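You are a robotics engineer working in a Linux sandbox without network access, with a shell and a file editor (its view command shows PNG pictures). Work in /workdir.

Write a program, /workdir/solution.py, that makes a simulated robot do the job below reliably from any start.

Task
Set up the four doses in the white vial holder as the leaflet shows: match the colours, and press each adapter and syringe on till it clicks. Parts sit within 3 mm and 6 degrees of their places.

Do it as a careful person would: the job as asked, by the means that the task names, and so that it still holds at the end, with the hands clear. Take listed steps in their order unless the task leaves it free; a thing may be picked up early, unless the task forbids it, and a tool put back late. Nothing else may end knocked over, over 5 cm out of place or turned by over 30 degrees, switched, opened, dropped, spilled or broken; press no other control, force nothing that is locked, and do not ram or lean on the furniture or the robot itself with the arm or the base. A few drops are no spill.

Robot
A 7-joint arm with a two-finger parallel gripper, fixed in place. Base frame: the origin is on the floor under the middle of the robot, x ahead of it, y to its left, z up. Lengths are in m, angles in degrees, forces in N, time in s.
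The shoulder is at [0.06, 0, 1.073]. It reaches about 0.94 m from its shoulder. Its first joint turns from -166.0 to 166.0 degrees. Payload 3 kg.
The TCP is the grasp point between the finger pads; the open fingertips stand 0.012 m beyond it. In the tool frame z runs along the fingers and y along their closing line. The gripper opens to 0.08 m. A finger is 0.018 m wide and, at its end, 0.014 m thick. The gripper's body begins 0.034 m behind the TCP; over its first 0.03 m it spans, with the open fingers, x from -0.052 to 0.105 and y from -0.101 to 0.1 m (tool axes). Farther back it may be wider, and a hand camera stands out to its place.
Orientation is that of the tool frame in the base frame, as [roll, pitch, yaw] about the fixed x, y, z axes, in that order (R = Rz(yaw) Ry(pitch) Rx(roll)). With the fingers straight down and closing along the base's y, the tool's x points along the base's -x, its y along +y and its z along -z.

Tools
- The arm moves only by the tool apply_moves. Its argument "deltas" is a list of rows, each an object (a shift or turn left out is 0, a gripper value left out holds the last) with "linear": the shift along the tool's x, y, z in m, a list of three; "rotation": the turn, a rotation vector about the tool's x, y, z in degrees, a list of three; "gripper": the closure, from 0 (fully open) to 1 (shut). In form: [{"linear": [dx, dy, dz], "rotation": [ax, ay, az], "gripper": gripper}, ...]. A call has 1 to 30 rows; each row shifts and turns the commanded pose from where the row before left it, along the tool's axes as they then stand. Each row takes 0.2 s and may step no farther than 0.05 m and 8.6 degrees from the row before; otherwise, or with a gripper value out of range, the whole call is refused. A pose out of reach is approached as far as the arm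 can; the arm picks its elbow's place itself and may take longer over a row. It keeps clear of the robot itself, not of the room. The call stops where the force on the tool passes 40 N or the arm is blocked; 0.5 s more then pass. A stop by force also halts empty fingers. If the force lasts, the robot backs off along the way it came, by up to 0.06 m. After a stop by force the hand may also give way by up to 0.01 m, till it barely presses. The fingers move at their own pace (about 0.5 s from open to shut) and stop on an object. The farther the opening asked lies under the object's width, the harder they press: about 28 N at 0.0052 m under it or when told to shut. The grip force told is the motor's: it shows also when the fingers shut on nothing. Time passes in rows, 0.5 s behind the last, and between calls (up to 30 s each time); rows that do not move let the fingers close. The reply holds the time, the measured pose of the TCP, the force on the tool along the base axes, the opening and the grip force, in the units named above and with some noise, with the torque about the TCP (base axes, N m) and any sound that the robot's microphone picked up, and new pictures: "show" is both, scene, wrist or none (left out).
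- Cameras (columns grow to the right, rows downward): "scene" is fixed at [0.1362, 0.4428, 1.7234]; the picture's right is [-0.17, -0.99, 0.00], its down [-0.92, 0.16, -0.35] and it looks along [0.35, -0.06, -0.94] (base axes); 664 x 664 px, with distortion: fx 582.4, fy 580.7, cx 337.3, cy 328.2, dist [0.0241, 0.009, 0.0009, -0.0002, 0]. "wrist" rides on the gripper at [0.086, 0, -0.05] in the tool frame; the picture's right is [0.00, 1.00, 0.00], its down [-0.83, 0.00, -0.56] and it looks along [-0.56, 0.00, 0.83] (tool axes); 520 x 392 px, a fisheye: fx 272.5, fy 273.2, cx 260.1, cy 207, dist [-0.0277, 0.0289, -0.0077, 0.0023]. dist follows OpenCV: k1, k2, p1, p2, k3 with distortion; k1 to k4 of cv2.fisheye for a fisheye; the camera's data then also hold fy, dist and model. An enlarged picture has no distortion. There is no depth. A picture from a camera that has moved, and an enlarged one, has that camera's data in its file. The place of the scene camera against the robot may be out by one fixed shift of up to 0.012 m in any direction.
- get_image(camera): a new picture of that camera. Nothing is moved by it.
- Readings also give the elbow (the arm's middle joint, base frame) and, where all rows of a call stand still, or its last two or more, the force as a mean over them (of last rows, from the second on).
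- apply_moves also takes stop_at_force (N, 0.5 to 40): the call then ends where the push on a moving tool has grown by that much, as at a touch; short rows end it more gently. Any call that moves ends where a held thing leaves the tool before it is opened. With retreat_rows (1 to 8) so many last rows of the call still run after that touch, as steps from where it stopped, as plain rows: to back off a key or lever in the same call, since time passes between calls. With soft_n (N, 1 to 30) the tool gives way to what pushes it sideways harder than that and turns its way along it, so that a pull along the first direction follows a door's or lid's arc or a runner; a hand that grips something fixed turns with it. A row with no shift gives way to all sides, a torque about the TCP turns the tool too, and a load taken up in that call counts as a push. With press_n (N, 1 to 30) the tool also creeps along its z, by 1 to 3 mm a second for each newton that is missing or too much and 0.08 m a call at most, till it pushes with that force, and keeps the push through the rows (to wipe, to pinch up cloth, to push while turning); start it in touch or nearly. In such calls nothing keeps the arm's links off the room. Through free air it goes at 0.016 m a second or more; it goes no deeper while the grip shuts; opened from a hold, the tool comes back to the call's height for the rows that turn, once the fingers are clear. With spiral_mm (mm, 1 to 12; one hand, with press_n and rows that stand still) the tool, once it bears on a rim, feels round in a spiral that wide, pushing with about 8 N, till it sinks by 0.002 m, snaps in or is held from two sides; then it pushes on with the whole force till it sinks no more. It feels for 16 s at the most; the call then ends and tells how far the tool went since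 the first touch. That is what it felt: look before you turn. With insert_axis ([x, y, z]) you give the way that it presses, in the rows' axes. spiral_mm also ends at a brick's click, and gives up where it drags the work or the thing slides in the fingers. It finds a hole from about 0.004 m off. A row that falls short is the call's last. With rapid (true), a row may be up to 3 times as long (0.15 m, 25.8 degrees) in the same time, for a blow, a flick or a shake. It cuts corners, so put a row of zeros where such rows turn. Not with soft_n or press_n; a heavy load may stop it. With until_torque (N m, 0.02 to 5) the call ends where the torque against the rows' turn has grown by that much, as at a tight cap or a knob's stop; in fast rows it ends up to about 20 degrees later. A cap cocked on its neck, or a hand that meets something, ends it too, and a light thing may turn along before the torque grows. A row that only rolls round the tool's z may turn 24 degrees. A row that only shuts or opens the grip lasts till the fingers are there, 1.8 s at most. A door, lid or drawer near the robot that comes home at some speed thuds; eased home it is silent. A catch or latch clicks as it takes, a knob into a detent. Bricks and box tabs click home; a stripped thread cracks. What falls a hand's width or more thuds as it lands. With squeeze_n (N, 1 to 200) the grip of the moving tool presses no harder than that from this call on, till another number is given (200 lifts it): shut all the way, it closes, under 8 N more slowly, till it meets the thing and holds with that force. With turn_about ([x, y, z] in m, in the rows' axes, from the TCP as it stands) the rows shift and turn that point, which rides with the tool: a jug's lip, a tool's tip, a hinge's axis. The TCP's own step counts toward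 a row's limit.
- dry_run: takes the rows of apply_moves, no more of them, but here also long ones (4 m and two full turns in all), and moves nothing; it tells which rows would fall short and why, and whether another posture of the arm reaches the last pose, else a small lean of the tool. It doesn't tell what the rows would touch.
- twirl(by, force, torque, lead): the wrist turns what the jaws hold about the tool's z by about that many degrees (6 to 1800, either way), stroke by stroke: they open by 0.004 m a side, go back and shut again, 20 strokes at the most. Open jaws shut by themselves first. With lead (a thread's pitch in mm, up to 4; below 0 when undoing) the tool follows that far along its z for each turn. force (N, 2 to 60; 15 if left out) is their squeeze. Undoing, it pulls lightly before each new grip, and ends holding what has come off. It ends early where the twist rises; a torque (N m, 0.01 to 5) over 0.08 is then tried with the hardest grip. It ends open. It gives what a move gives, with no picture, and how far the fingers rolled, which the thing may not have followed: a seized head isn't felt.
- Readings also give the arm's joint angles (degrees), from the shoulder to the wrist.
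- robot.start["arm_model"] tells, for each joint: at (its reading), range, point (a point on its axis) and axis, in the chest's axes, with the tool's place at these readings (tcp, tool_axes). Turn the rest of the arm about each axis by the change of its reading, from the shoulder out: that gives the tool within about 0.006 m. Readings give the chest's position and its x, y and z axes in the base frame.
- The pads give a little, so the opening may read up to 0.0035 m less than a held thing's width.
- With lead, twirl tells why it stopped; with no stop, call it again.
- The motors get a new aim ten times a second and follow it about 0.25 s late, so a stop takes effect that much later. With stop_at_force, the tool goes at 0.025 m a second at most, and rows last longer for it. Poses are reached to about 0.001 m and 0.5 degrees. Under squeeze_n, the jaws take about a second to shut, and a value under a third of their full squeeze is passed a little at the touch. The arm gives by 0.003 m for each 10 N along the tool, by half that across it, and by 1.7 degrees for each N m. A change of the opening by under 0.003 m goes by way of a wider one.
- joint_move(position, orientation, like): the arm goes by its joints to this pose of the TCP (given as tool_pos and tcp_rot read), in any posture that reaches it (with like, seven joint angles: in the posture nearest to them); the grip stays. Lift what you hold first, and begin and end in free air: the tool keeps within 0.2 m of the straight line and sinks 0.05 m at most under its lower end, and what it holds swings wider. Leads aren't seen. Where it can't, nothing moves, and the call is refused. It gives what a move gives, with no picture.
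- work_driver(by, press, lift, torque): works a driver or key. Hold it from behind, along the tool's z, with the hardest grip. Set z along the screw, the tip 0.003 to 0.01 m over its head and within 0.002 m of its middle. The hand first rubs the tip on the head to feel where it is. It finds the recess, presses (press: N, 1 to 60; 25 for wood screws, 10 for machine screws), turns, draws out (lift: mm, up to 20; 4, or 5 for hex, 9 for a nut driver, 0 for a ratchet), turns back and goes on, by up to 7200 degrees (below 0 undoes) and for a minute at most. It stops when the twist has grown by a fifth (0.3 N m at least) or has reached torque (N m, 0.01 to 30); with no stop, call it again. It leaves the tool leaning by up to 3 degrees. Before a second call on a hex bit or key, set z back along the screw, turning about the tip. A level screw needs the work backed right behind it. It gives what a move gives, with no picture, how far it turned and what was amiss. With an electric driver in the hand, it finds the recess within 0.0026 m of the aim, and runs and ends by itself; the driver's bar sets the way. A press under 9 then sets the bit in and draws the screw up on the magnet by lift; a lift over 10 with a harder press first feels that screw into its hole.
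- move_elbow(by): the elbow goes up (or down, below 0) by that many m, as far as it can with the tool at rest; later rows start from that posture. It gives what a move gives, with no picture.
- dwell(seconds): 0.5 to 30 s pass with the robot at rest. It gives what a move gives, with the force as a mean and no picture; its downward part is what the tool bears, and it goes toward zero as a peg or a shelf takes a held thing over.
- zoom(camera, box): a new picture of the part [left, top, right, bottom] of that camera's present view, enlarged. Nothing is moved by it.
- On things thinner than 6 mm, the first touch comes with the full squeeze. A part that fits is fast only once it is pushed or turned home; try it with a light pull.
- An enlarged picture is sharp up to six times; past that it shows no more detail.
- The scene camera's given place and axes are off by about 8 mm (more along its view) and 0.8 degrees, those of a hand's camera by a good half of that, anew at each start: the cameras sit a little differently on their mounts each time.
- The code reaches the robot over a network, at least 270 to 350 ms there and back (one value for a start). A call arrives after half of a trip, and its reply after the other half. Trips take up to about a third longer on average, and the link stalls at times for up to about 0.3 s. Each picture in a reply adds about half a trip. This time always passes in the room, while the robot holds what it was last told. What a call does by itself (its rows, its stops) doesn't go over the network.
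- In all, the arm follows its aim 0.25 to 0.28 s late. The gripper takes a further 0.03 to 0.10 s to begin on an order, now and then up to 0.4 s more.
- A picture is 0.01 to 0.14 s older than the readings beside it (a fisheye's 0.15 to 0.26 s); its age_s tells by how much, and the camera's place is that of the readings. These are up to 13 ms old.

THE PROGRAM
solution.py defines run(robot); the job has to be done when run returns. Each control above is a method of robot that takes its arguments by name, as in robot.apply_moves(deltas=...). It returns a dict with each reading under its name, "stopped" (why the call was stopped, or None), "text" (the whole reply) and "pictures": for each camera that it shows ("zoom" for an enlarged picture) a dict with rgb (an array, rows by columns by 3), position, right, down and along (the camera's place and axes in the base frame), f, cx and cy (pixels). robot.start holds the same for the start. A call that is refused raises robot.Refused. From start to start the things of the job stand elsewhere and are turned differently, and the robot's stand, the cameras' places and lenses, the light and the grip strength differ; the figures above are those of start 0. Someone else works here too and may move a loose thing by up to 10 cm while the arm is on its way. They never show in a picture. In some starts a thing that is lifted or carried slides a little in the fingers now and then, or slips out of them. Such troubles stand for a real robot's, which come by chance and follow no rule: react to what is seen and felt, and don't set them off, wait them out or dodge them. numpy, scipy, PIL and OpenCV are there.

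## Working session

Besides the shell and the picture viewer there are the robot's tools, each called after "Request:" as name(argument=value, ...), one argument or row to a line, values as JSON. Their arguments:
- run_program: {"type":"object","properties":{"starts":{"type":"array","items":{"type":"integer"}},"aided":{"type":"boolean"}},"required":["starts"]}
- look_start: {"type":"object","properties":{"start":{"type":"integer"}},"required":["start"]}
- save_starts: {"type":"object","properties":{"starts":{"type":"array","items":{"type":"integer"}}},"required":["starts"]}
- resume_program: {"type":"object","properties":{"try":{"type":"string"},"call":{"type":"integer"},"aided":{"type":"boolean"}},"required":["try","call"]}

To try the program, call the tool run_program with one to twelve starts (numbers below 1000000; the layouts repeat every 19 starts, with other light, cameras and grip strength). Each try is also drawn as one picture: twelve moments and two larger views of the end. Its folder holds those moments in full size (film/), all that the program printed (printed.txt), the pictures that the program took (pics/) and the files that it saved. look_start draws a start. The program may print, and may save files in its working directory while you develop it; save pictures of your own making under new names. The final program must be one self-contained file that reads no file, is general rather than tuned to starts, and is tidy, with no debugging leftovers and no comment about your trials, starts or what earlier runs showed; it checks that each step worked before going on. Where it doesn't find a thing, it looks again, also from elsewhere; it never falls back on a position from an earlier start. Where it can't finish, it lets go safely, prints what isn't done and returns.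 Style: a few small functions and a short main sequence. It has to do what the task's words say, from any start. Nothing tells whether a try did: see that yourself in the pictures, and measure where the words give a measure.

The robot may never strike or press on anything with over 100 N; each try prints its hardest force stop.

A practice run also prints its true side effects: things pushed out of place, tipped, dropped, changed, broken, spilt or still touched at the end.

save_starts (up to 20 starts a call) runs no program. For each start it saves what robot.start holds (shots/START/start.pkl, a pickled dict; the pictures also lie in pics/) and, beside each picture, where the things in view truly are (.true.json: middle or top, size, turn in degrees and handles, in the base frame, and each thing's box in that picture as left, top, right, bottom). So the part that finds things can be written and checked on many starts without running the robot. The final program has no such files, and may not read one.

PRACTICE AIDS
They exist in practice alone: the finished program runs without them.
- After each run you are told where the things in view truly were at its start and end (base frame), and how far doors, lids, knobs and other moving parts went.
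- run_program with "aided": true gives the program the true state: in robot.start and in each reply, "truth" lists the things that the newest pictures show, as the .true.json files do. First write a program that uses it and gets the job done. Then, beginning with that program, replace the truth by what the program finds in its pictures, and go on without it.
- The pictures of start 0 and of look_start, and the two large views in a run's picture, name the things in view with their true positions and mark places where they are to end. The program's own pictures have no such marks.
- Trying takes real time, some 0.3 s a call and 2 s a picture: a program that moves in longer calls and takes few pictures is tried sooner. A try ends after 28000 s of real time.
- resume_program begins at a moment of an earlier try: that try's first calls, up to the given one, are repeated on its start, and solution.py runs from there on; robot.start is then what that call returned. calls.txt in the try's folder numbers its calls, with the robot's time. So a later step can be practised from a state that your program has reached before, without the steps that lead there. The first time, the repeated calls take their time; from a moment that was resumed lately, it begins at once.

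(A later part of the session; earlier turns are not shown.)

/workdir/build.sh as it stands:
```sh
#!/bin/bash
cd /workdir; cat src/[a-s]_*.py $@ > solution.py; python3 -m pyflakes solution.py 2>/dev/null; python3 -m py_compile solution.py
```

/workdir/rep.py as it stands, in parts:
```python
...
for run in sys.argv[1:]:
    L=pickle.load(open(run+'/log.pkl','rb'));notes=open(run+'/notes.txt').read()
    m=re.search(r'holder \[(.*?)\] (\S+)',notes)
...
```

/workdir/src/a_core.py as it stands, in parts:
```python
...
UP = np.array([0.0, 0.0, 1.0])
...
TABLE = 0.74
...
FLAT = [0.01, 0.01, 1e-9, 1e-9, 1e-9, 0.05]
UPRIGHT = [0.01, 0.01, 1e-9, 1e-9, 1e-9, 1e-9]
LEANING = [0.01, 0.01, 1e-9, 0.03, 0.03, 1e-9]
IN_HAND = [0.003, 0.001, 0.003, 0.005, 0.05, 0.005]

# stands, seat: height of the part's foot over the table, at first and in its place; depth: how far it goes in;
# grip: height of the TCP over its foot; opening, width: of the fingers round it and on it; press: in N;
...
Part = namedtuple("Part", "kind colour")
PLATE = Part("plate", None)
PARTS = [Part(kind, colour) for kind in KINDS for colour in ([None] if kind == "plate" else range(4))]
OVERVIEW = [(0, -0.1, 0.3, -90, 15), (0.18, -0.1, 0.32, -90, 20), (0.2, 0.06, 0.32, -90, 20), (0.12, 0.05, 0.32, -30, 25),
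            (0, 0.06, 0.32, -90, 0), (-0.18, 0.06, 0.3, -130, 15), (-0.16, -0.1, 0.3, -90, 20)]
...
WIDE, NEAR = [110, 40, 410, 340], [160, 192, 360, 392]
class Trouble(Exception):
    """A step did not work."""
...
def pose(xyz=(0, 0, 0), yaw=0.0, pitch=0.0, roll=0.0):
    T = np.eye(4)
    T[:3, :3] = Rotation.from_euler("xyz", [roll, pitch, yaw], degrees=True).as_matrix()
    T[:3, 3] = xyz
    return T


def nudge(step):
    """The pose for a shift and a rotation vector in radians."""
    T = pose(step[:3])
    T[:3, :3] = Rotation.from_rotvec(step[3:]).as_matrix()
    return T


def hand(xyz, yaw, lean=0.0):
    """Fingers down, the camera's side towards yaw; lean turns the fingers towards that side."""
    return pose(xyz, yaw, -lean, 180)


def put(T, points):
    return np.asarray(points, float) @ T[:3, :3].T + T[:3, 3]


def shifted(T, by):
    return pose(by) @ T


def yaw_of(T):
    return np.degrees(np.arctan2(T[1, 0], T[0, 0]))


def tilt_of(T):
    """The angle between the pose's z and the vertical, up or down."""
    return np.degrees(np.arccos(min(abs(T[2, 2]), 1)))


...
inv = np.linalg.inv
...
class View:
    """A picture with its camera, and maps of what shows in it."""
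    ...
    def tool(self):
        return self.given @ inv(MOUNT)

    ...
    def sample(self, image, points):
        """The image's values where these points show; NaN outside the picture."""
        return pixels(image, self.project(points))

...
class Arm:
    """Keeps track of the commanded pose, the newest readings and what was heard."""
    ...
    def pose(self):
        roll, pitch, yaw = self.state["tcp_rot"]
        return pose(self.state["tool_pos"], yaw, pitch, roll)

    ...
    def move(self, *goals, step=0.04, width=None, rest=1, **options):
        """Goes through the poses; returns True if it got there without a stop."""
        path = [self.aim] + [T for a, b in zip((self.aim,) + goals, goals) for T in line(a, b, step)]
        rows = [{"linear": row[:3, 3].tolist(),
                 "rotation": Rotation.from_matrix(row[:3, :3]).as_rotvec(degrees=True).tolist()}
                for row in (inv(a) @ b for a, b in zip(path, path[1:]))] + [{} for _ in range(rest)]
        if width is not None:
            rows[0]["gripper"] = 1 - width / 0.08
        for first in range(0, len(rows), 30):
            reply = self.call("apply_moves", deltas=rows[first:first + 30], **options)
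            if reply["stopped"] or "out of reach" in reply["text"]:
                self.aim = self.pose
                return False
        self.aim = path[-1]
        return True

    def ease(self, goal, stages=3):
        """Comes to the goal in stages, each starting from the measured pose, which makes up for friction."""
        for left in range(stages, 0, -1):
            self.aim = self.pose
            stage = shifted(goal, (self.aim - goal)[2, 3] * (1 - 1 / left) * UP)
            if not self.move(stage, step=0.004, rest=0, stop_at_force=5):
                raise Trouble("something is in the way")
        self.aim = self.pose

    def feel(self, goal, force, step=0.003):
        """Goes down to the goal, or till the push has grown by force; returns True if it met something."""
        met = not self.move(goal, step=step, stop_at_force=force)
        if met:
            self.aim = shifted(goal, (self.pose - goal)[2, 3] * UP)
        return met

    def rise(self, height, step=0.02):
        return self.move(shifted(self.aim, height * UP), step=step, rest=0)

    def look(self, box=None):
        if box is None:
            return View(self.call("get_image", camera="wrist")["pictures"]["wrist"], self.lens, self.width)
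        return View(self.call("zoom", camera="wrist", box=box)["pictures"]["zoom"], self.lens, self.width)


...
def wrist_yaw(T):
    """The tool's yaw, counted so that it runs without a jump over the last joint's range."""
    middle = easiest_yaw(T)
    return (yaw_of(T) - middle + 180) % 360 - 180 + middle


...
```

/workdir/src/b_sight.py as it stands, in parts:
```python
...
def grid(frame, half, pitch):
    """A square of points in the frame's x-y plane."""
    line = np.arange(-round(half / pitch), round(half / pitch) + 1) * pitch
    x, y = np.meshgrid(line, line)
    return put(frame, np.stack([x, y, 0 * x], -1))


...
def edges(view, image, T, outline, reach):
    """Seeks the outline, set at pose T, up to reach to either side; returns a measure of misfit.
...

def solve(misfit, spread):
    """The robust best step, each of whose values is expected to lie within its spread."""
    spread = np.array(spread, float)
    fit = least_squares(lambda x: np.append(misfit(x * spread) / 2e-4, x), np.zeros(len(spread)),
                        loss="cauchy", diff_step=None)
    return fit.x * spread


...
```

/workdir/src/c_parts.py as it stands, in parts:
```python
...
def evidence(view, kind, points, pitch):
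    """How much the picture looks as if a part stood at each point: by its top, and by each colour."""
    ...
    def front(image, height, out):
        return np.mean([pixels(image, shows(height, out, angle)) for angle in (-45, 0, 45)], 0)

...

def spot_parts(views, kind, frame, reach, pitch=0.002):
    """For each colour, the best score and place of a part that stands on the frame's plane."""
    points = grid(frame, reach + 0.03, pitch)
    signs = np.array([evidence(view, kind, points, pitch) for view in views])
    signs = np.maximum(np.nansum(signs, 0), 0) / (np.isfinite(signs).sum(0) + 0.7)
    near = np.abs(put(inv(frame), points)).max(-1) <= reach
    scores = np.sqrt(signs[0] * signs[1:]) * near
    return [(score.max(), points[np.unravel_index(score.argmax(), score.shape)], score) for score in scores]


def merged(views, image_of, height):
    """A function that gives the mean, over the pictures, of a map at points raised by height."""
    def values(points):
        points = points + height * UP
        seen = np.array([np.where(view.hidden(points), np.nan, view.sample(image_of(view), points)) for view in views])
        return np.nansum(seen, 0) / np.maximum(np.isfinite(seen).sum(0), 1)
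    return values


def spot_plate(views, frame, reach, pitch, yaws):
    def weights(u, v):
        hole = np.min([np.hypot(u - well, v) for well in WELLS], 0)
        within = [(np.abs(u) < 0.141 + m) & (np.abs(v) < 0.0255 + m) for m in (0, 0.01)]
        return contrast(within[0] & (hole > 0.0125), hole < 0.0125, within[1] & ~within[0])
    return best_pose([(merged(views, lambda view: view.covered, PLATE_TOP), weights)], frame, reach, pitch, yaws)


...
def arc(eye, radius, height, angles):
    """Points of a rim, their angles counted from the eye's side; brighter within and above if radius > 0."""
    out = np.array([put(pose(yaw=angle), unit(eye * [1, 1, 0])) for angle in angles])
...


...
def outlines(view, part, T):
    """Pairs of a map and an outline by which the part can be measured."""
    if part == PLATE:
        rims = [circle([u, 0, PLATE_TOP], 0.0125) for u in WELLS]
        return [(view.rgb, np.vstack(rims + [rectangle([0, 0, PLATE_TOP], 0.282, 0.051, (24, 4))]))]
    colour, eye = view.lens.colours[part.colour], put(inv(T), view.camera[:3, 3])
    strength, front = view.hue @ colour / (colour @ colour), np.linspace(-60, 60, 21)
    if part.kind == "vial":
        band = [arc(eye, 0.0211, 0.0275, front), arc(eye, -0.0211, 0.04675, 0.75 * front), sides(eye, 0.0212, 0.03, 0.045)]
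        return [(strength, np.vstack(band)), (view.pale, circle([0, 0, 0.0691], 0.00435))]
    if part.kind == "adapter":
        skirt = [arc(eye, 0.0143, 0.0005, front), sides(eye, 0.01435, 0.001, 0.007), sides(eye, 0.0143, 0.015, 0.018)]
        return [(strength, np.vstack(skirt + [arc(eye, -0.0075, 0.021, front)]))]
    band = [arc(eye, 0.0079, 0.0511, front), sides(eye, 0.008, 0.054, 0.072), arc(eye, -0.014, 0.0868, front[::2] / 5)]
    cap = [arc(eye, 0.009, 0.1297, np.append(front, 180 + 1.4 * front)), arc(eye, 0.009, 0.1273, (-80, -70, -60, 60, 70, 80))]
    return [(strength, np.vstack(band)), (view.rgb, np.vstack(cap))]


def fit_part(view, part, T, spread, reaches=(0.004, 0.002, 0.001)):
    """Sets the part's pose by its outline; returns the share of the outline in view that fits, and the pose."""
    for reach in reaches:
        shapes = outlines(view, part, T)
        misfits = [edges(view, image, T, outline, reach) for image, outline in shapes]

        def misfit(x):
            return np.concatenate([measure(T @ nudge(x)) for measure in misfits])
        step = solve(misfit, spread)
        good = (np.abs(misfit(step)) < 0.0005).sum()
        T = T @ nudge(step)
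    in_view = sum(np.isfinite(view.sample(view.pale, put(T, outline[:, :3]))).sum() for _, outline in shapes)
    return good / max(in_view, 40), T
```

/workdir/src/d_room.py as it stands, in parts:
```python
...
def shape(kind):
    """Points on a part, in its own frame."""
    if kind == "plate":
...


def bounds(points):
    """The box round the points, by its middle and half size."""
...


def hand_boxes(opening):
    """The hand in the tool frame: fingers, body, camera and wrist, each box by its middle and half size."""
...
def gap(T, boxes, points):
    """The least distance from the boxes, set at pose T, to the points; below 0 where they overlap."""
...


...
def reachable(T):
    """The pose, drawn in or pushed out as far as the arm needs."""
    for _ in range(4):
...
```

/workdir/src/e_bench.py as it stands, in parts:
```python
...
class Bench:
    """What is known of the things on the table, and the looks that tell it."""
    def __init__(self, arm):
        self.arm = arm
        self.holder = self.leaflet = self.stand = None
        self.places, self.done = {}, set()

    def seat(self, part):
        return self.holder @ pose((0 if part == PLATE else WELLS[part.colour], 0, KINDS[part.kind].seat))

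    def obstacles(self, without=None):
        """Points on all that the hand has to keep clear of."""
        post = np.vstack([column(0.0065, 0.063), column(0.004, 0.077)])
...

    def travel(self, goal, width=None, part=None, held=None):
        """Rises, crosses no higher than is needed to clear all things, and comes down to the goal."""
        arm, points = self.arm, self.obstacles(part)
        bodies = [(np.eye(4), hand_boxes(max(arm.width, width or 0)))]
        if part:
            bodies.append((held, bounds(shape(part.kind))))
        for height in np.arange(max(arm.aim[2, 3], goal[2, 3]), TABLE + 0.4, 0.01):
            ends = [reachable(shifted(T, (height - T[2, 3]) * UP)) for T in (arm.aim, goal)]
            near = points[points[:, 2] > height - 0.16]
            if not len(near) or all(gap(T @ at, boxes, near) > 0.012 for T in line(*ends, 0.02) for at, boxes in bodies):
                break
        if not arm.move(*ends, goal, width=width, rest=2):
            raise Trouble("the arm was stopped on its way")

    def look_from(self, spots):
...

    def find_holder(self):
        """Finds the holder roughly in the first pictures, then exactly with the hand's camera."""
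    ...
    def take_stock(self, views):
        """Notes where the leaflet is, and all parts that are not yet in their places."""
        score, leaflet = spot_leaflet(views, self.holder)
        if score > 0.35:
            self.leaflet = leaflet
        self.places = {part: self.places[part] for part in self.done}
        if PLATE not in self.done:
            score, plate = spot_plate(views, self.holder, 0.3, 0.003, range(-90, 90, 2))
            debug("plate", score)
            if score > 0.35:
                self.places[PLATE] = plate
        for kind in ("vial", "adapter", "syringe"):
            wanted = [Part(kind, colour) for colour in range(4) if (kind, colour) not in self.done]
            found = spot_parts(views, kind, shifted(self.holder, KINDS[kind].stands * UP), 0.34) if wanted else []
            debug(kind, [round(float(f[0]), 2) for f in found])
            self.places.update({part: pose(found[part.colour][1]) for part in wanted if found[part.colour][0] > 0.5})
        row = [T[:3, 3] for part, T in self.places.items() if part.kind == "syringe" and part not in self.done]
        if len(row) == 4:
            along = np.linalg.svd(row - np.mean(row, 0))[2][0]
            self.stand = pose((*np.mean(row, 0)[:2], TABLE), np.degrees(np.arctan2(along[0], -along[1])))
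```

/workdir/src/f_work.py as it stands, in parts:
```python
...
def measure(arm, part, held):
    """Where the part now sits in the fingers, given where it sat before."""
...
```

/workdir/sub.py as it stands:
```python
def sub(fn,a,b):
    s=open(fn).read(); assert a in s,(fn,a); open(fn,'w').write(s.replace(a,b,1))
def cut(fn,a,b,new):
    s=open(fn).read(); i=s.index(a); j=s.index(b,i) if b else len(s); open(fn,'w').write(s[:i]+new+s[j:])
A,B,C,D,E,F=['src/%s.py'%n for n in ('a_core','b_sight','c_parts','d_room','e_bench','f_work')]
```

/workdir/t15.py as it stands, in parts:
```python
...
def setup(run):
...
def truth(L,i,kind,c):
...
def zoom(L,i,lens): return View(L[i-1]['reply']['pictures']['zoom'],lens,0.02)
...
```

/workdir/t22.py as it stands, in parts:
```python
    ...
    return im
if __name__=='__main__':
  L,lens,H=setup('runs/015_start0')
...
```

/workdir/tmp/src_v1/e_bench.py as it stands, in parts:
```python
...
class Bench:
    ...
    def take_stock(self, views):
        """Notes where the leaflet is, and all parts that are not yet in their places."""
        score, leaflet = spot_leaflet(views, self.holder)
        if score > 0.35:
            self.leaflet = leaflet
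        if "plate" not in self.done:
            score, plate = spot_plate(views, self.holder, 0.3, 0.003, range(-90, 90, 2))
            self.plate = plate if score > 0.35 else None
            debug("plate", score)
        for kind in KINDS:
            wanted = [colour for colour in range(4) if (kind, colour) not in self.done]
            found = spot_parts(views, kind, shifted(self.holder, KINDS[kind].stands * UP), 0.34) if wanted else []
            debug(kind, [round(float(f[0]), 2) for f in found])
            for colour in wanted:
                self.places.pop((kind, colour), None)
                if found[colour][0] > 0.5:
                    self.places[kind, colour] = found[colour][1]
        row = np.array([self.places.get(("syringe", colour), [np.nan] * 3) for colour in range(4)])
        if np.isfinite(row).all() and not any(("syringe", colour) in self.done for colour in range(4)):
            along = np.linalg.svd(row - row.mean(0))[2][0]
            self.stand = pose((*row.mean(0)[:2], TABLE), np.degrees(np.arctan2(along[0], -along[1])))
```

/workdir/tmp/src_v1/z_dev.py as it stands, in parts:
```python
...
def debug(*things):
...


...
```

View /workdir/tmp/m.png

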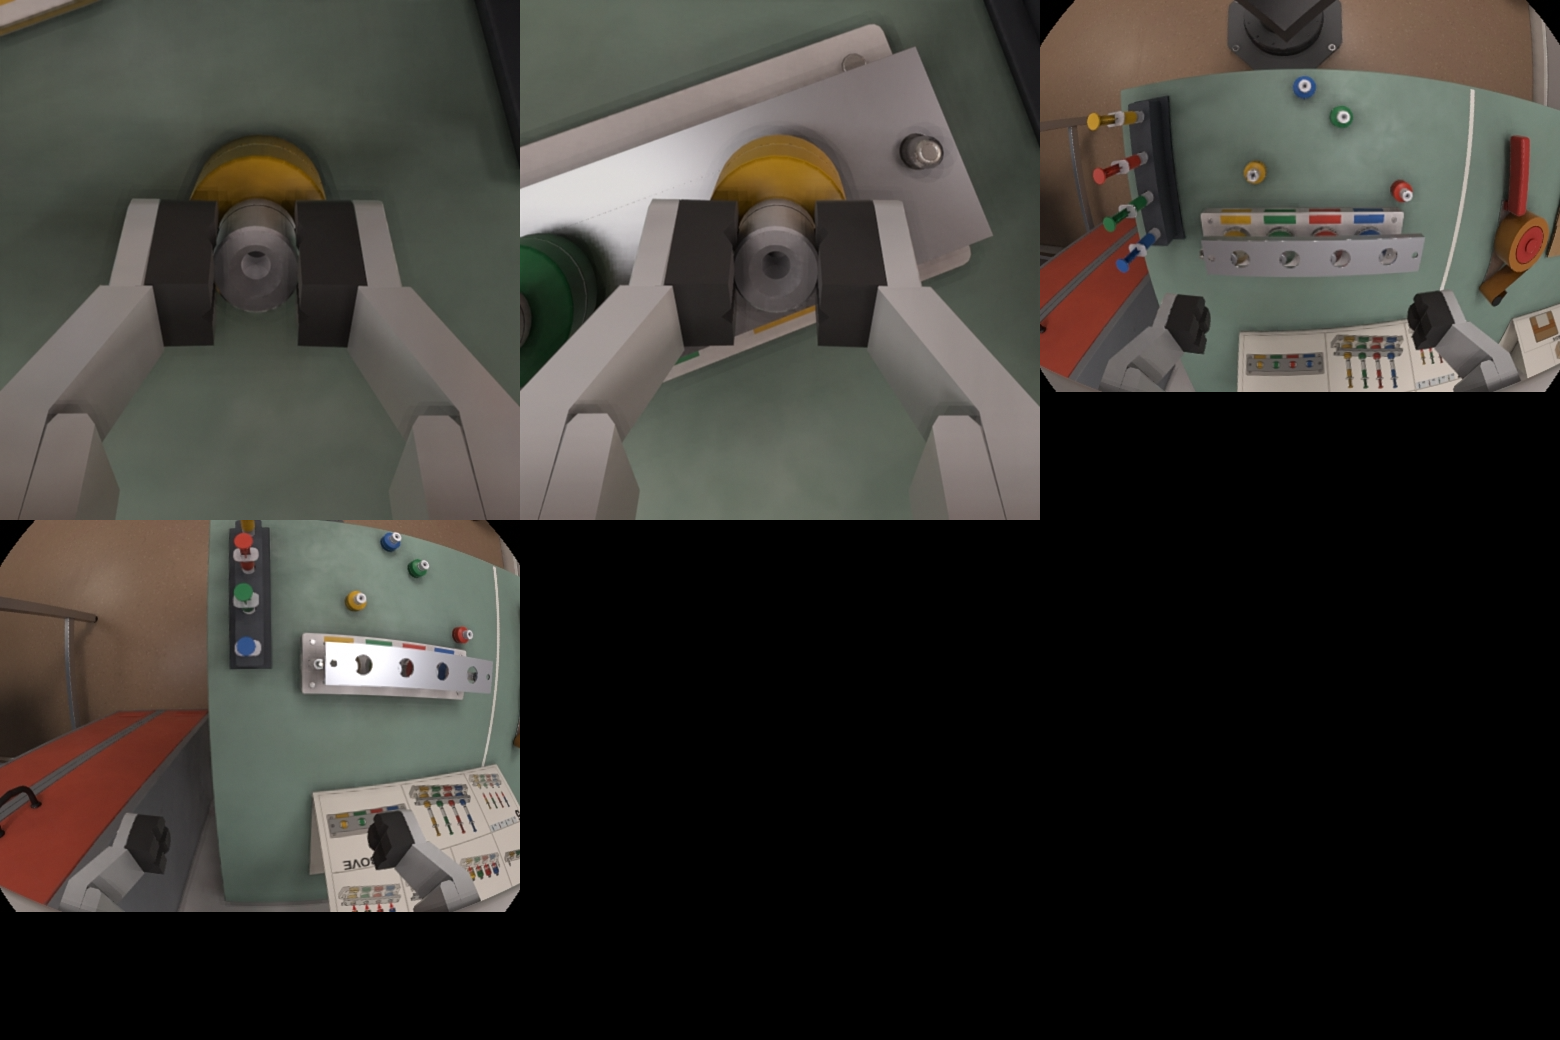

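```bash
cd /workdir; python - <<'X'
from sub import *
cut(B,'def solve(','\n\n# ----','''def solve(misfit, spread, start=0.0):
    """The best step, each of whose values is expected to lie within its spread; stray edges count for little."""
    def costs(x):
        error = misfit(x * spread) / 2e-4
        return np.append(np.sign(error) * np.sqrt(0.5 * np.log1p(error ** 2)), x)
    return least_squares(costs, start / np.array(spread), method="lm").x * spread
''')
cut(C,'def fit_part',None,'''def fit_part(views, part, T, spread, about=None, reaches=(0.004, 0.002, 0.001)):
    """Sets the part's pose by its outline; returns the share of the outline in view that fits, and the pose.

    The spread tells how far it may be shifted and turned in the frame about, which is its own if none is given.
    """
    about, step = T if about is None else about, np.zeros(6)

    def moved(x):
        return about @ nudge(x) @ inv(about) @ T

    def misfit(x):
        return np.concatenate([measure(moved(x)) for measure in misfits])
    for reach in reaches:
        shapes = [(view, *pair) for view in views for pair in outlines(view, part, moved(step))]
        misfits = [edges(view, image, moved(step), outline, reach) for view, image, outline in shapes]
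        step = solve(misfit, spread, step)
    in_view = sum(np.isfinite(view.sample(view.pale, put(moved(step), outline[:, :3]))).sum() for view, _, outline in shapes)
    return (np.abs(misfit(step)) < 0.0005).sum() / max(in_view, 40), moved(step)
''')
sub(C,'''        return [(strength, np.vstack(skirt + [arc(eye, -0.0075, 0.021, front)]))]''',
'''        port = arc(eye, 0.0073, 0.0339, np.append(front[::2], 180 + front[::2]))
        return [(strength, np.vstack(skirt + [arc(eye, -0.0075, 0.021, front)])), (view.rgb, port)]''')
sub(A,'IN_HAND = [0.003, 0.001, 0.003, 0.005, 0.05, 0.005]','IN_HAND = [0.002, 0.001, 0.003, 0.005, 0.05, 0.005]')
X
cat > t28.py <<'E'
from t22 import *
import re
def cases(run):
    out=[];part=None
    for ln in open(run+'/notes.txt'):
        m=re.match(r'\[(\d+)\] pick (\w+) (\d)',ln)
        if m: part=Part(m[2],int(m[3]))
        if re.match(r'\[\d+\] plate ',ln): part=PLATE
        m=re.match(r'\[(\d+)\]   held',ln)
        if m: out.append((int(m[1]),part))
    return out
if __name__=='__main__':
  for run in sys.argv[2:]:
    L,lens,H=setup(run);prev=None
    for i,part in cases(run):
        if part.kind!=sys.argv[1]: continue
        v=zoom(L,i,lens);t=truth(L,i,part.kind,part.colour or 0)
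        h={'vial':0.0345,'adapter':0.017,'syringe':0.065,'plate':0.0065}[part.kind]
        if part!=prev: held=inv(v.tool)@pose(np.array(t['centre'])-h*UP,t['yaw'] if part==PLATE else yaw_of(v.tool))
        prev=part;t0=time.time()
        s,T=fit_part([v],part,v.tool@held,IN_HAND,v.tool);ch=inv(held)@inv(v.tool)@T;held=inv(v.tool)@T
        print(run[-2:],i,part.colour,'lean %2.0f'%tilt_of(v.tool),'%.2f'%s,'chg',ch[:3,3]*1000,'err',(put(T,(0,0,h))-t['centre'])*1000,'%.1f'%tilt_of(T),t['tilt'],'%.2fs'%(time.time()-t0))
E
python t28.py adapter runs/017_start7 runs/016_start2
```

```text
t7 213 0 lean  0 0.96 chg [-0.42 -0.15 -0.07] err [-0.58  0.04 -0.07] 0.5 1 0.30s
t7 216 0 lean  1 0.93 chg [-0.36  0.02 -0.12] err [-0.89  0.81 -0.36] 0.4 0 0.26s
t7 221 0 lean  0 0.97 chg [-0.   -0.19 -0.03] err [-0.33 -0.01 -0.05] 0.4 1 0.28s
t7 231 1 lean  0 0.94 chg [0.36 0.12 0.04] err [-0.    0.07  0.04] 1.2 1 0.28s
t7 234 1 lean  1 0.99 chg [-0.63  0.07 -0.2 ] err [-0.28  0.47  0.13] 0.3 1 0.30s
t7 239 1 lean  0 0.96 chg [ 0.01 -0.53  0.47] err [-0.1   0.31  0.13] 1.0 2 0.44s
t7 249 2 lean  0 0.96 chg [ 0.3  -0.32 -0.38] err [ 0.26 -0.29 -0.38] 0.2 0 0.27s
t7 252 2 lean  1 0.97 chg [-0.36  0.07 -0.09] err [-0.53  0.44  0.11] 0.6 1 0.29s
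t7 257 2 lean  1 0.97 chg [ 0.11 -0.01 -0.06] err [ 0.16  0.58 -0.36] 0.2 1 0.31s
t7 267 3 lean 30 0.68 chg [0.01 0.31 0.6 ] err [-0.01  0.39  0.6 ] 0.5 1 0.62s
t7 270 3 lean 45 0.66 chg [-0.07 -0.22 -0.18] err [-0.38  0.24  0.53] 15.2 15 0.61s
t2 142 0 lean  0 0.97 chg [0.22 0.48 0.03] err [ 0.22 -0.39  0.03] 0.4 1 0.34s
t2 145 0 lean  1 0.95 chg [-0.56  0.03 -0.47] err [ 0.86 -0.35 -0.29] 0.4 0 0.27s
t2 150 0 lean  1 0.98 chg [ 1.47 -0.1   0.49] err [ 0.27 -0.44 -0.34] 1.7 1 0.28s
t2 160 1 lean  0 0.91 chg [0.62 0.58 0.02] err [ 0.03 -0.66  0.02] 0.7 1 0.33s
t2 163 1 lean  1 0.96 chg [-0.6   0.09 -0.64] err [-0.2  -1.01 -0.72] 0.7 0 0.27s
t2 168 1 lean  2 0.98 chg [ 1.54 -0.16  0.35] err [-0.43 -1.08 -0.53] 1.7 1 0.29s
t2 178 2 lean  0 0.99 chg [ 0.16  0.8  -0.6 ] err [ 0.56 -0.58 -0.6 ] 0.5 0 0.30s
t2 181 2 lean  1 0.84 chg [-0.32 -0.02 -0.21] err [ 0.59 -0.4  -0.07] 0.5 1 0.31s
t2 186 2 lean  1 0.96 chg [0.74 0.   0.04] err [ 0.73 -0.13 -0.75] 0.6 1 0.30s
t2 196 3 lean 10 0.92 chg [1.03 1.06 0.17] err [-0.03 -1.5   0.17] 0.2 0 0.29s
t2 199 3 lean 11 0.93 chg [-0.11 -0.01 -0.48] err [-0.07 -0.25 -0.34] 1.6 1 0.31s
t2 204 3 lean  9 0.95 chg [0.7  0.02 0.36] err [ 0.09 -0.57 -0.34] 0.1 1 0.28s
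```

```bash
cd /workdir; python - <<'X'
from sub import *
sub(A,'''        """Comes to the goal in stages, each starting from the measured pose, which makes up for friction."""''',
'''        """Comes to the goal in stages, each from the measured pose, to make up for friction; False at a touch."""''')
sub(A,'''                raise Trouble("something is in the way")
        self.aim = self.pose
''','''                return False
        self.aim = self.pose
        return True
''')
cut(A,'# stands, seat','Part = ','''# rests: heights over the table at which the part may stand, the usual one first; seat: its height in its place;
# depth: how far it goes in; grip: height of the TCP over its foot; opening, width: of the fingers round it and on it;
# press: in N; turn: steps of yaw that leave it alike; profile: radii and the heights up to which they hold.
Kind = namedtuple("Kind", "rests seat depth grip opening width press turn profile")
KINDS = {
    "vial": Kind((0, 0.006, 0.022), 0.006, 0.016, 0.07, 0.036, 0.0195, 12, 10, [(0.021, 0.053), (0.01, 0.069)]),
    "plate": Kind((0, 0.0525, 0.0645), 0.0525, 0.016, 0.016, 0.066, 0.0507, 6, 180, None),
    "adapter": Kind((0, 0.022, 0.0655, 0.074), 0.067, 0.008, 0.035, 0.03, 0.014, 24, 10, [(0.0145, 0.018), (0.0075, 0.034)]),
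    "syringe": Kind((0.006, 0.097), 0.092, 0.009, 0.109, 0.028, 0.0102, 12, 180, [(0.014, 0.092), (0.009, 0.13)]),
}
''')
sub(E,'''        self.places, self.done = {}, set()
''','''        self.places, self.done = {}, set()
        self.load = self.held = None

    @property
    def holding(self):
        return self.load is not None and self.arm.width > KINDS[self.load.kind].width / 2
''')
sub(E,'def travel(self, goal, width=None, part=None, held=None):','def travel(self, goal, width=None):')
sub(E,'self.obstacles(part)\n        bodies','self.obstacles(self.load)\n        bodies')
sub(E,'''        if part:
            bodies.append((held, bounds(shape(part.kind))))''','''        if self.load:
            bodies.append((self.held, bounds(shape(self.load.kind))))''')
sub(E,'raise Trouble("the arm was stopped on its way")','raise Trouble("it slipped out" if self.load and not self.holding else "the arm was stopped on its way")')
cut(E,'        if PLATE not in self.done:','        row = ','''        for kind in KINDS:
            wanted = [part for part in PARTS if part.kind == kind and part not in self.done]
            found = [spot_parts(views, kind, shifted(self.holder, rest * UP), 0.16 if k else 0.34)
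                     for k, rest in enumerate(KINDS[kind].rests) if wanted]
            for part in wanted:
                score, place = max((finds[part.colour] for finds in found), key=lambda find: find[0])
                debug("  stock", *part, [round(float(finds[part.colour][0]), 2) for finds in found])
                if score > 0.5:
                    self.places[part] = place
''')
cut(C,'def spot_parts','\n\ndef merged','''def spot_parts(views, kind, frame, reach, pitch=0.002):
    """For each colour, the best score and pose of a part that stands on the frame's plane."""
    if kind == "plate":
        score, plate = spot_plate(views, frame, reach, 0.003, range(-90, 90, 2))
        return {None: (score / 0.7, plate)}
    points = grid(frame, reach + 0.03, pitch)
    signs = np.array([evidence(view, kind, points, pitch) for view in views])
    signs = np.maximum(np.nansum(signs, 0), 0) / (np.isfinite(signs).sum(0) + 0.7)
    near = np.abs(put(inv(frame), points)).max(-1) <= reach
    scores = np.sqrt(signs[0] * signs[1:]) * near
    return [(score.max(), pose(points[np.unravel_index(score.argmax(), score.shape)])) for score in scores]
''')
X
cat > src/f_work.py <<'E'


# ---------------------------------------------------------------- taking and setting parts

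def best_hand(bench, part, grips, opening):
    """Of the given hand poses the roomiest; where several have room, an upright one that needs little turning."""
    boxes, points, easy = hand_boxes(opening), bench.obstacles(part), wrist_yaw(bench.arm.aim)

    def merit(T):
        room = gap(T, boxes, points)
        return min(room, 0.006) + 0.2 * min(room, 0.02) - 2.5e-4 * tilt_of(T) - 1e-5 * abs(wrist_yaw(T) - easy)
    best = max(filter(in_reach, grips), key=merit, default=None)
    if best is None:
        raise Trouble("it is out of reach")
    return best, gap(best, boxes, points)


def take(bench, part, grip, opening):
    """Comes down to the grip, shuts the fingers, checks what they hold and lifts it."""
    arm = bench.arm
    arm.move(shifted(grip, 0.035 * UP), width=opening, rest=2)
    if not arm.ease(shifted(grip, 0.011 * UP)) or arm.feel(grip, 4):
        raise Trouble("the hand met something on its way down")
    arm.move(width=0)
    bench.load, bench.held = part, inv(arm.pose) @ bench.places[part]
    if measure(bench) < 0.45:
        let_go(bench, opening)
        raise Trouble("it does not sit right in the fingers")
    arm.rise(0.05 if part.kind == "syringe" else 0.01, 0.01)


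def pick(bench, part):
    """Takes a round part that stands upright."""
    arm, spec, base = bench.arm, KINDS[part.kind], bench.places[part][:3, 3]
    facing = yaw_of(bench.stand if part.kind == "syringe" else bench.holder)
    grips = [hand(base + (spec.grip + abs(lean) * 7e-5) * UP, facing + yaw, lean)
             for yaw in range(0, 360, spec.turn) for lean in (0, -10, 10, 20, 30, 40)]
    grip, room = best_hand(bench, part, grips, spec.opening)
    debug("pick", *part, round(yaw_of(inv(bench.holder) @ grip)), round(np.degrees(np.arcsin(grip[2, 0]))), room)
    bench.travel(shifted(grip, 0.05 * UP), width=0.06)
    share, stands = fit_part([arm.look(WIDE)], part, pose(base, yaw_of(grip)), STANDING)
    debug("  hover", share, stands[:3, 3] - base, round(tilt_of(stands), 1))
    if share < 0.5:
        raise Trouble("it is no longer where it was seen")
    bench.places[part] = stands
    take(bench, part, shifted(grip, put(stands, spec.grip * UP) - base - spec.grip * UP), spec.opening)


def measure(bench):
    """Notes where the part now sits in the fingers; returns how well its outline fits there."""
    part, view = bench.load, bench.arm.look(WIDE if bench.load == PLATE else NEAR)
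    if not bench.holding:
        raise Trouble("it is not in the fingers")
    share, seen = fit_part([view], part, view.tool @ bench.held, IN_HAND, view.tool)
    if share < 0.6:
        slides = [pose((x, 0, z), pitch=tilt) for tilt in (0, -10, 10) for x in (0, -0.005, 0.005) for z in (0, 0.006)]
        fits = [fit_part([view], part, view.tool @ slide @ bench.held, IN_HAND, view.tool) for slide in slides]
        debug("  again", share, max(fit[0] for fit in fits))
        share, seen = max([(share + 0.05, seen)] + fits, key=lambda fit: fit[0])
    change = inv(bench.held) @ inv(view.tool) @ seen
    debug("  held", bench.arm.width, round(share, 2), change[:3, 3], "tilt %.1f" % np.degrees(change[0, 2]))
    if share > 0.4:
        bench.held = inv(view.tool) @ seen
    return share


def carry(bench, target, depth, opening):
    """Brings the part over the target, turned as suits the hand; returns the target so turned."""
    goals = [target @ pose(yaw=yaw) @ inv(bench.held) for yaw in range(0, 360, KINDS[bench.load.kind].turn)]
    goal, room = best_hand(bench, bench.load, goals, opening)
    debug("  carry", round(yaw_of(inv(bench.holder) @ goal)), room)
    bench.travel(shifted(goal, (depth + 0.018) * UP))
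    return goal @ bench.held


def lower(bench, target, depth, force, aside=0.0):
    """Lines the part up over the target and presses it down; returns how high above the target it ended."""
    arm = bench.arm
    measure(bench)
    goal = target @ inv(bench.held) @ pose((aside, 0, 0))
    arm.sounds.clear()
    if arm.ease(shifted(goal, (depth + 0.003) * UP)):
        debug("  over", (arm.pose - goal)[:2, 3])
        arm.feel(shifted(goal, -0.016 * UP), force)
    measure(bench)
    left = inv(target) @ arm.pose @ bench.held
    debug("  pressed", left[:3, 3], round(tilt_of(left), 1), arm.sounds)
    return left[2, 3]


def let_go(bench, opening):
    bench.load = None
    bench.arm.move(width=opening)
    bench.arm.rise(0.04)


def set_down(bench, spot, opening):
    """Stands the part gently on the spot."""
    depth = 0.036 if bench.load.kind == "syringe" else 0.016
    bench.places[bench.load] = spot = carry(bench, spot, depth, opening)
    lower(bench, spot, depth, 4)
    let_go(bench, opening)


def put_in(bench):
    """Presses the part into its seat, feeling to either side if it does not go in."""
    arm, part, spec = bench.arm, bench.load, KINDS[bench.load.kind]
    seat = carry(bench, bench.seat(part), spec.depth, spec.opening)
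    for aside in (0, 0, 0.0015, -0.0015, 0.003, -0.003):
        height = lower(bench, seat, spec.depth, spec.press, aside)
        clicked = any("snap" in sound for sound in arm.sounds)
        if (clicked or height < 0.001) if part.kind in ("adapter", "syringe") else height < 0.003:
            bench.places[part] = seat
            bench.done.add(part)
            return let_go(bench, spec.opening)
        arm.rise(spec.depth + 0.018 - height, 0.005)
    raise Trouble("it would not go in")


# ---------------------------------------------------------------- the neck plate

def view_plate(bench):
    """Looks at the plate from close by and returns its exact pose."""
    plate = bench.places[PLATE]
    side = -90 if abs(yaw_of(inv(bench.holder) @ plate)) < 90 else 90
    bench.travel(reachable(plate @ pose(yaw=side) @ hand((0.015, 0, 0.2), 0)), width=0.08)
    view = bench.arm.look(WIDE)
    if plate[2, 3] < TABLE + 0.01:
        _, plate = spot_plate([view], plate, 0.015, 0.001, range(-4, 5))
    share, plate = fit_part([view], PLATE, plate, FLAT)
    debug("plate", share, plate[:3, 3], yaw_of(plate), (plate - bench.places[PLATE])[:3, 3])
    if share < 0.5:
        raise Trouble("it is no longer where it was seen")
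    bench.places[PLATE] = plate
    return plate


def park_plate(bench, plate):
    """Lifts the plate by its two middle holes and lays it on the vials, where its sides are free."""
    grips = [plate @ hand((0, 0, 0.0055), yaw, lean) @ pose((0, 0, -0.012)) for yaw in (90, 270) for lean in (0, 5, 10)]
    grip, room = best_hand(bench, PLATE, grips, 0.048)
    debug("  along", room, round(yaw_of(inv(bench.holder) @ grip)), round(tilt_of(grip)))
    bench.travel(shifted(grip, 0.035 * UP), width=0.048)
    take(bench, PLATE, grip, 0.048)
    set_down(bench, bench.holder @ pose((-0.031, 0, 0.0645)), 0.048)


def pick_plate(bench):
    """Takes the plate across its middle, after moving it if the hand has no room for that."""
    spec = KINDS["plate"]
    for attempt in range(2):
        plate = view_plate(bench)
        grips = [plate @ hand((u, 0, spec.grip), yaw) for yaw in (0, 180) for u in (0, -0.008, 0.008)]
        grip, room = best_hand(bench, PLATE, grips, spec.opening)
        debug("  across", room)
        if room > 0.005 or plate[2, 3] > TABLE + 0.05:
            bench.travel(shifted(grip, 0.035 * UP), width=spec.opening)
            return take(bench, PLATE, grip, spec.opening)
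        park_plate(bench, plate)


# ---------------------------------------------------------------- the job

def free_hand(bench):
    """Stands what the hand holds back where it came from, or else right where it is, and lifts the hand."""
    arm = bench.arm
    if bench.holding:
        opening = max(arm.width + 0.005, KINDS[bench.load.kind].opening if bench.load != PLATE else 0)
        try:
            set_down(bench, bench.places[bench.load], opening)
        except Trouble:
            if bench.holding:
                arm.feel(shifted(arm.aim, (TABLE - arm.aim[2, 3]) * UP), 4, 0.005)
                let_go(bench, opening)
    bench.load = None
    arm.rise(0.04)


def set_part(bench, part):
    for attempt in range(5):
        try:
            if attempt:
                bench.take_stock(bench.look_from(OVERVIEW))
            if part not in bench.places:
                raise Trouble("it was not found")
            pick_plate(bench) if part == PLATE else pick(bench, part)
            return put_in(bench)
        except Trouble as trouble:
            print(*part, trouble)
            debug("TROUBLE", *part, trouble)
            free_hand(bench)
    raise Trouble("gave up")


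def run(robot):
    bench = Bench(Arm(robot))
    try:
        bench.find_holder()
        for part in PARTS:
            set_part(bench, part)
    except Trouble as trouble:
        print("Not done:", trouble)
    for spot in [(-0.06, -0.1, 0.27, -115, -10), (0.06, -0.1, 0.27, -65, -10)]:
        bench.look_from([spot])
        bench.arm.look([110, 70, 410, 370])
E
python - <<'X'
from sub import *
sub(A,'UPRIGHT = [0.01, 0.01, 1e-9, 1e-9, 1e-9, 1e-9]\nLEANING = [0.01, 0.01, 1e-9, 0.03, 0.03, 1e-9]\n','STANDING = [0.005, 0.005, 0.0005, 0.015, 0.015, 1e-9]\n')
X
./build.sh src/z_dev.py; python - <<'E'
from t22 import *
t0=time.time();L,lens,H=setup('runs/017_start5');print(H[:3,3],lens.error*1000,time.time()-t0);print(open('runs/017_start5/notes.txt').readline())
V=[View(L[i-1]['reply']['pictures']['wrist'],lens,0.08) for i in range(152,166) if 'wrist' in L[i-1]['reply'].get('pictures',{})]
for r in KINDS['plate'].rests:
    t0=time.time();s,T=spot_parts(V,'plate',shifted(H,r*UP),0.16)[None];print(r,s,T[:3,3],yaw_of(T),time.time()-t0)
E
```

```text
[0.35 0.44 0.74] [-3.53 -1.42  3.74  0.85  1.27  4.38] 3.6216650009155273
[24] holder [351.8 436.3 740. ] -45.0059 0.0001 [-3.5 -1.4  3.7  0.8  1.3  4.4]

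0 0.23742813 [0.21 0.36 0.74] -85.00604546489251 1.248826026916504
0.0525 0.18966395 [0.35 0.45 0.79] -43.00604546489251 0.9230995178222656
0.0645 0.16745572 [0.35 0.45 0.8 ] -41.00604546489251 0.9241008758544922
```

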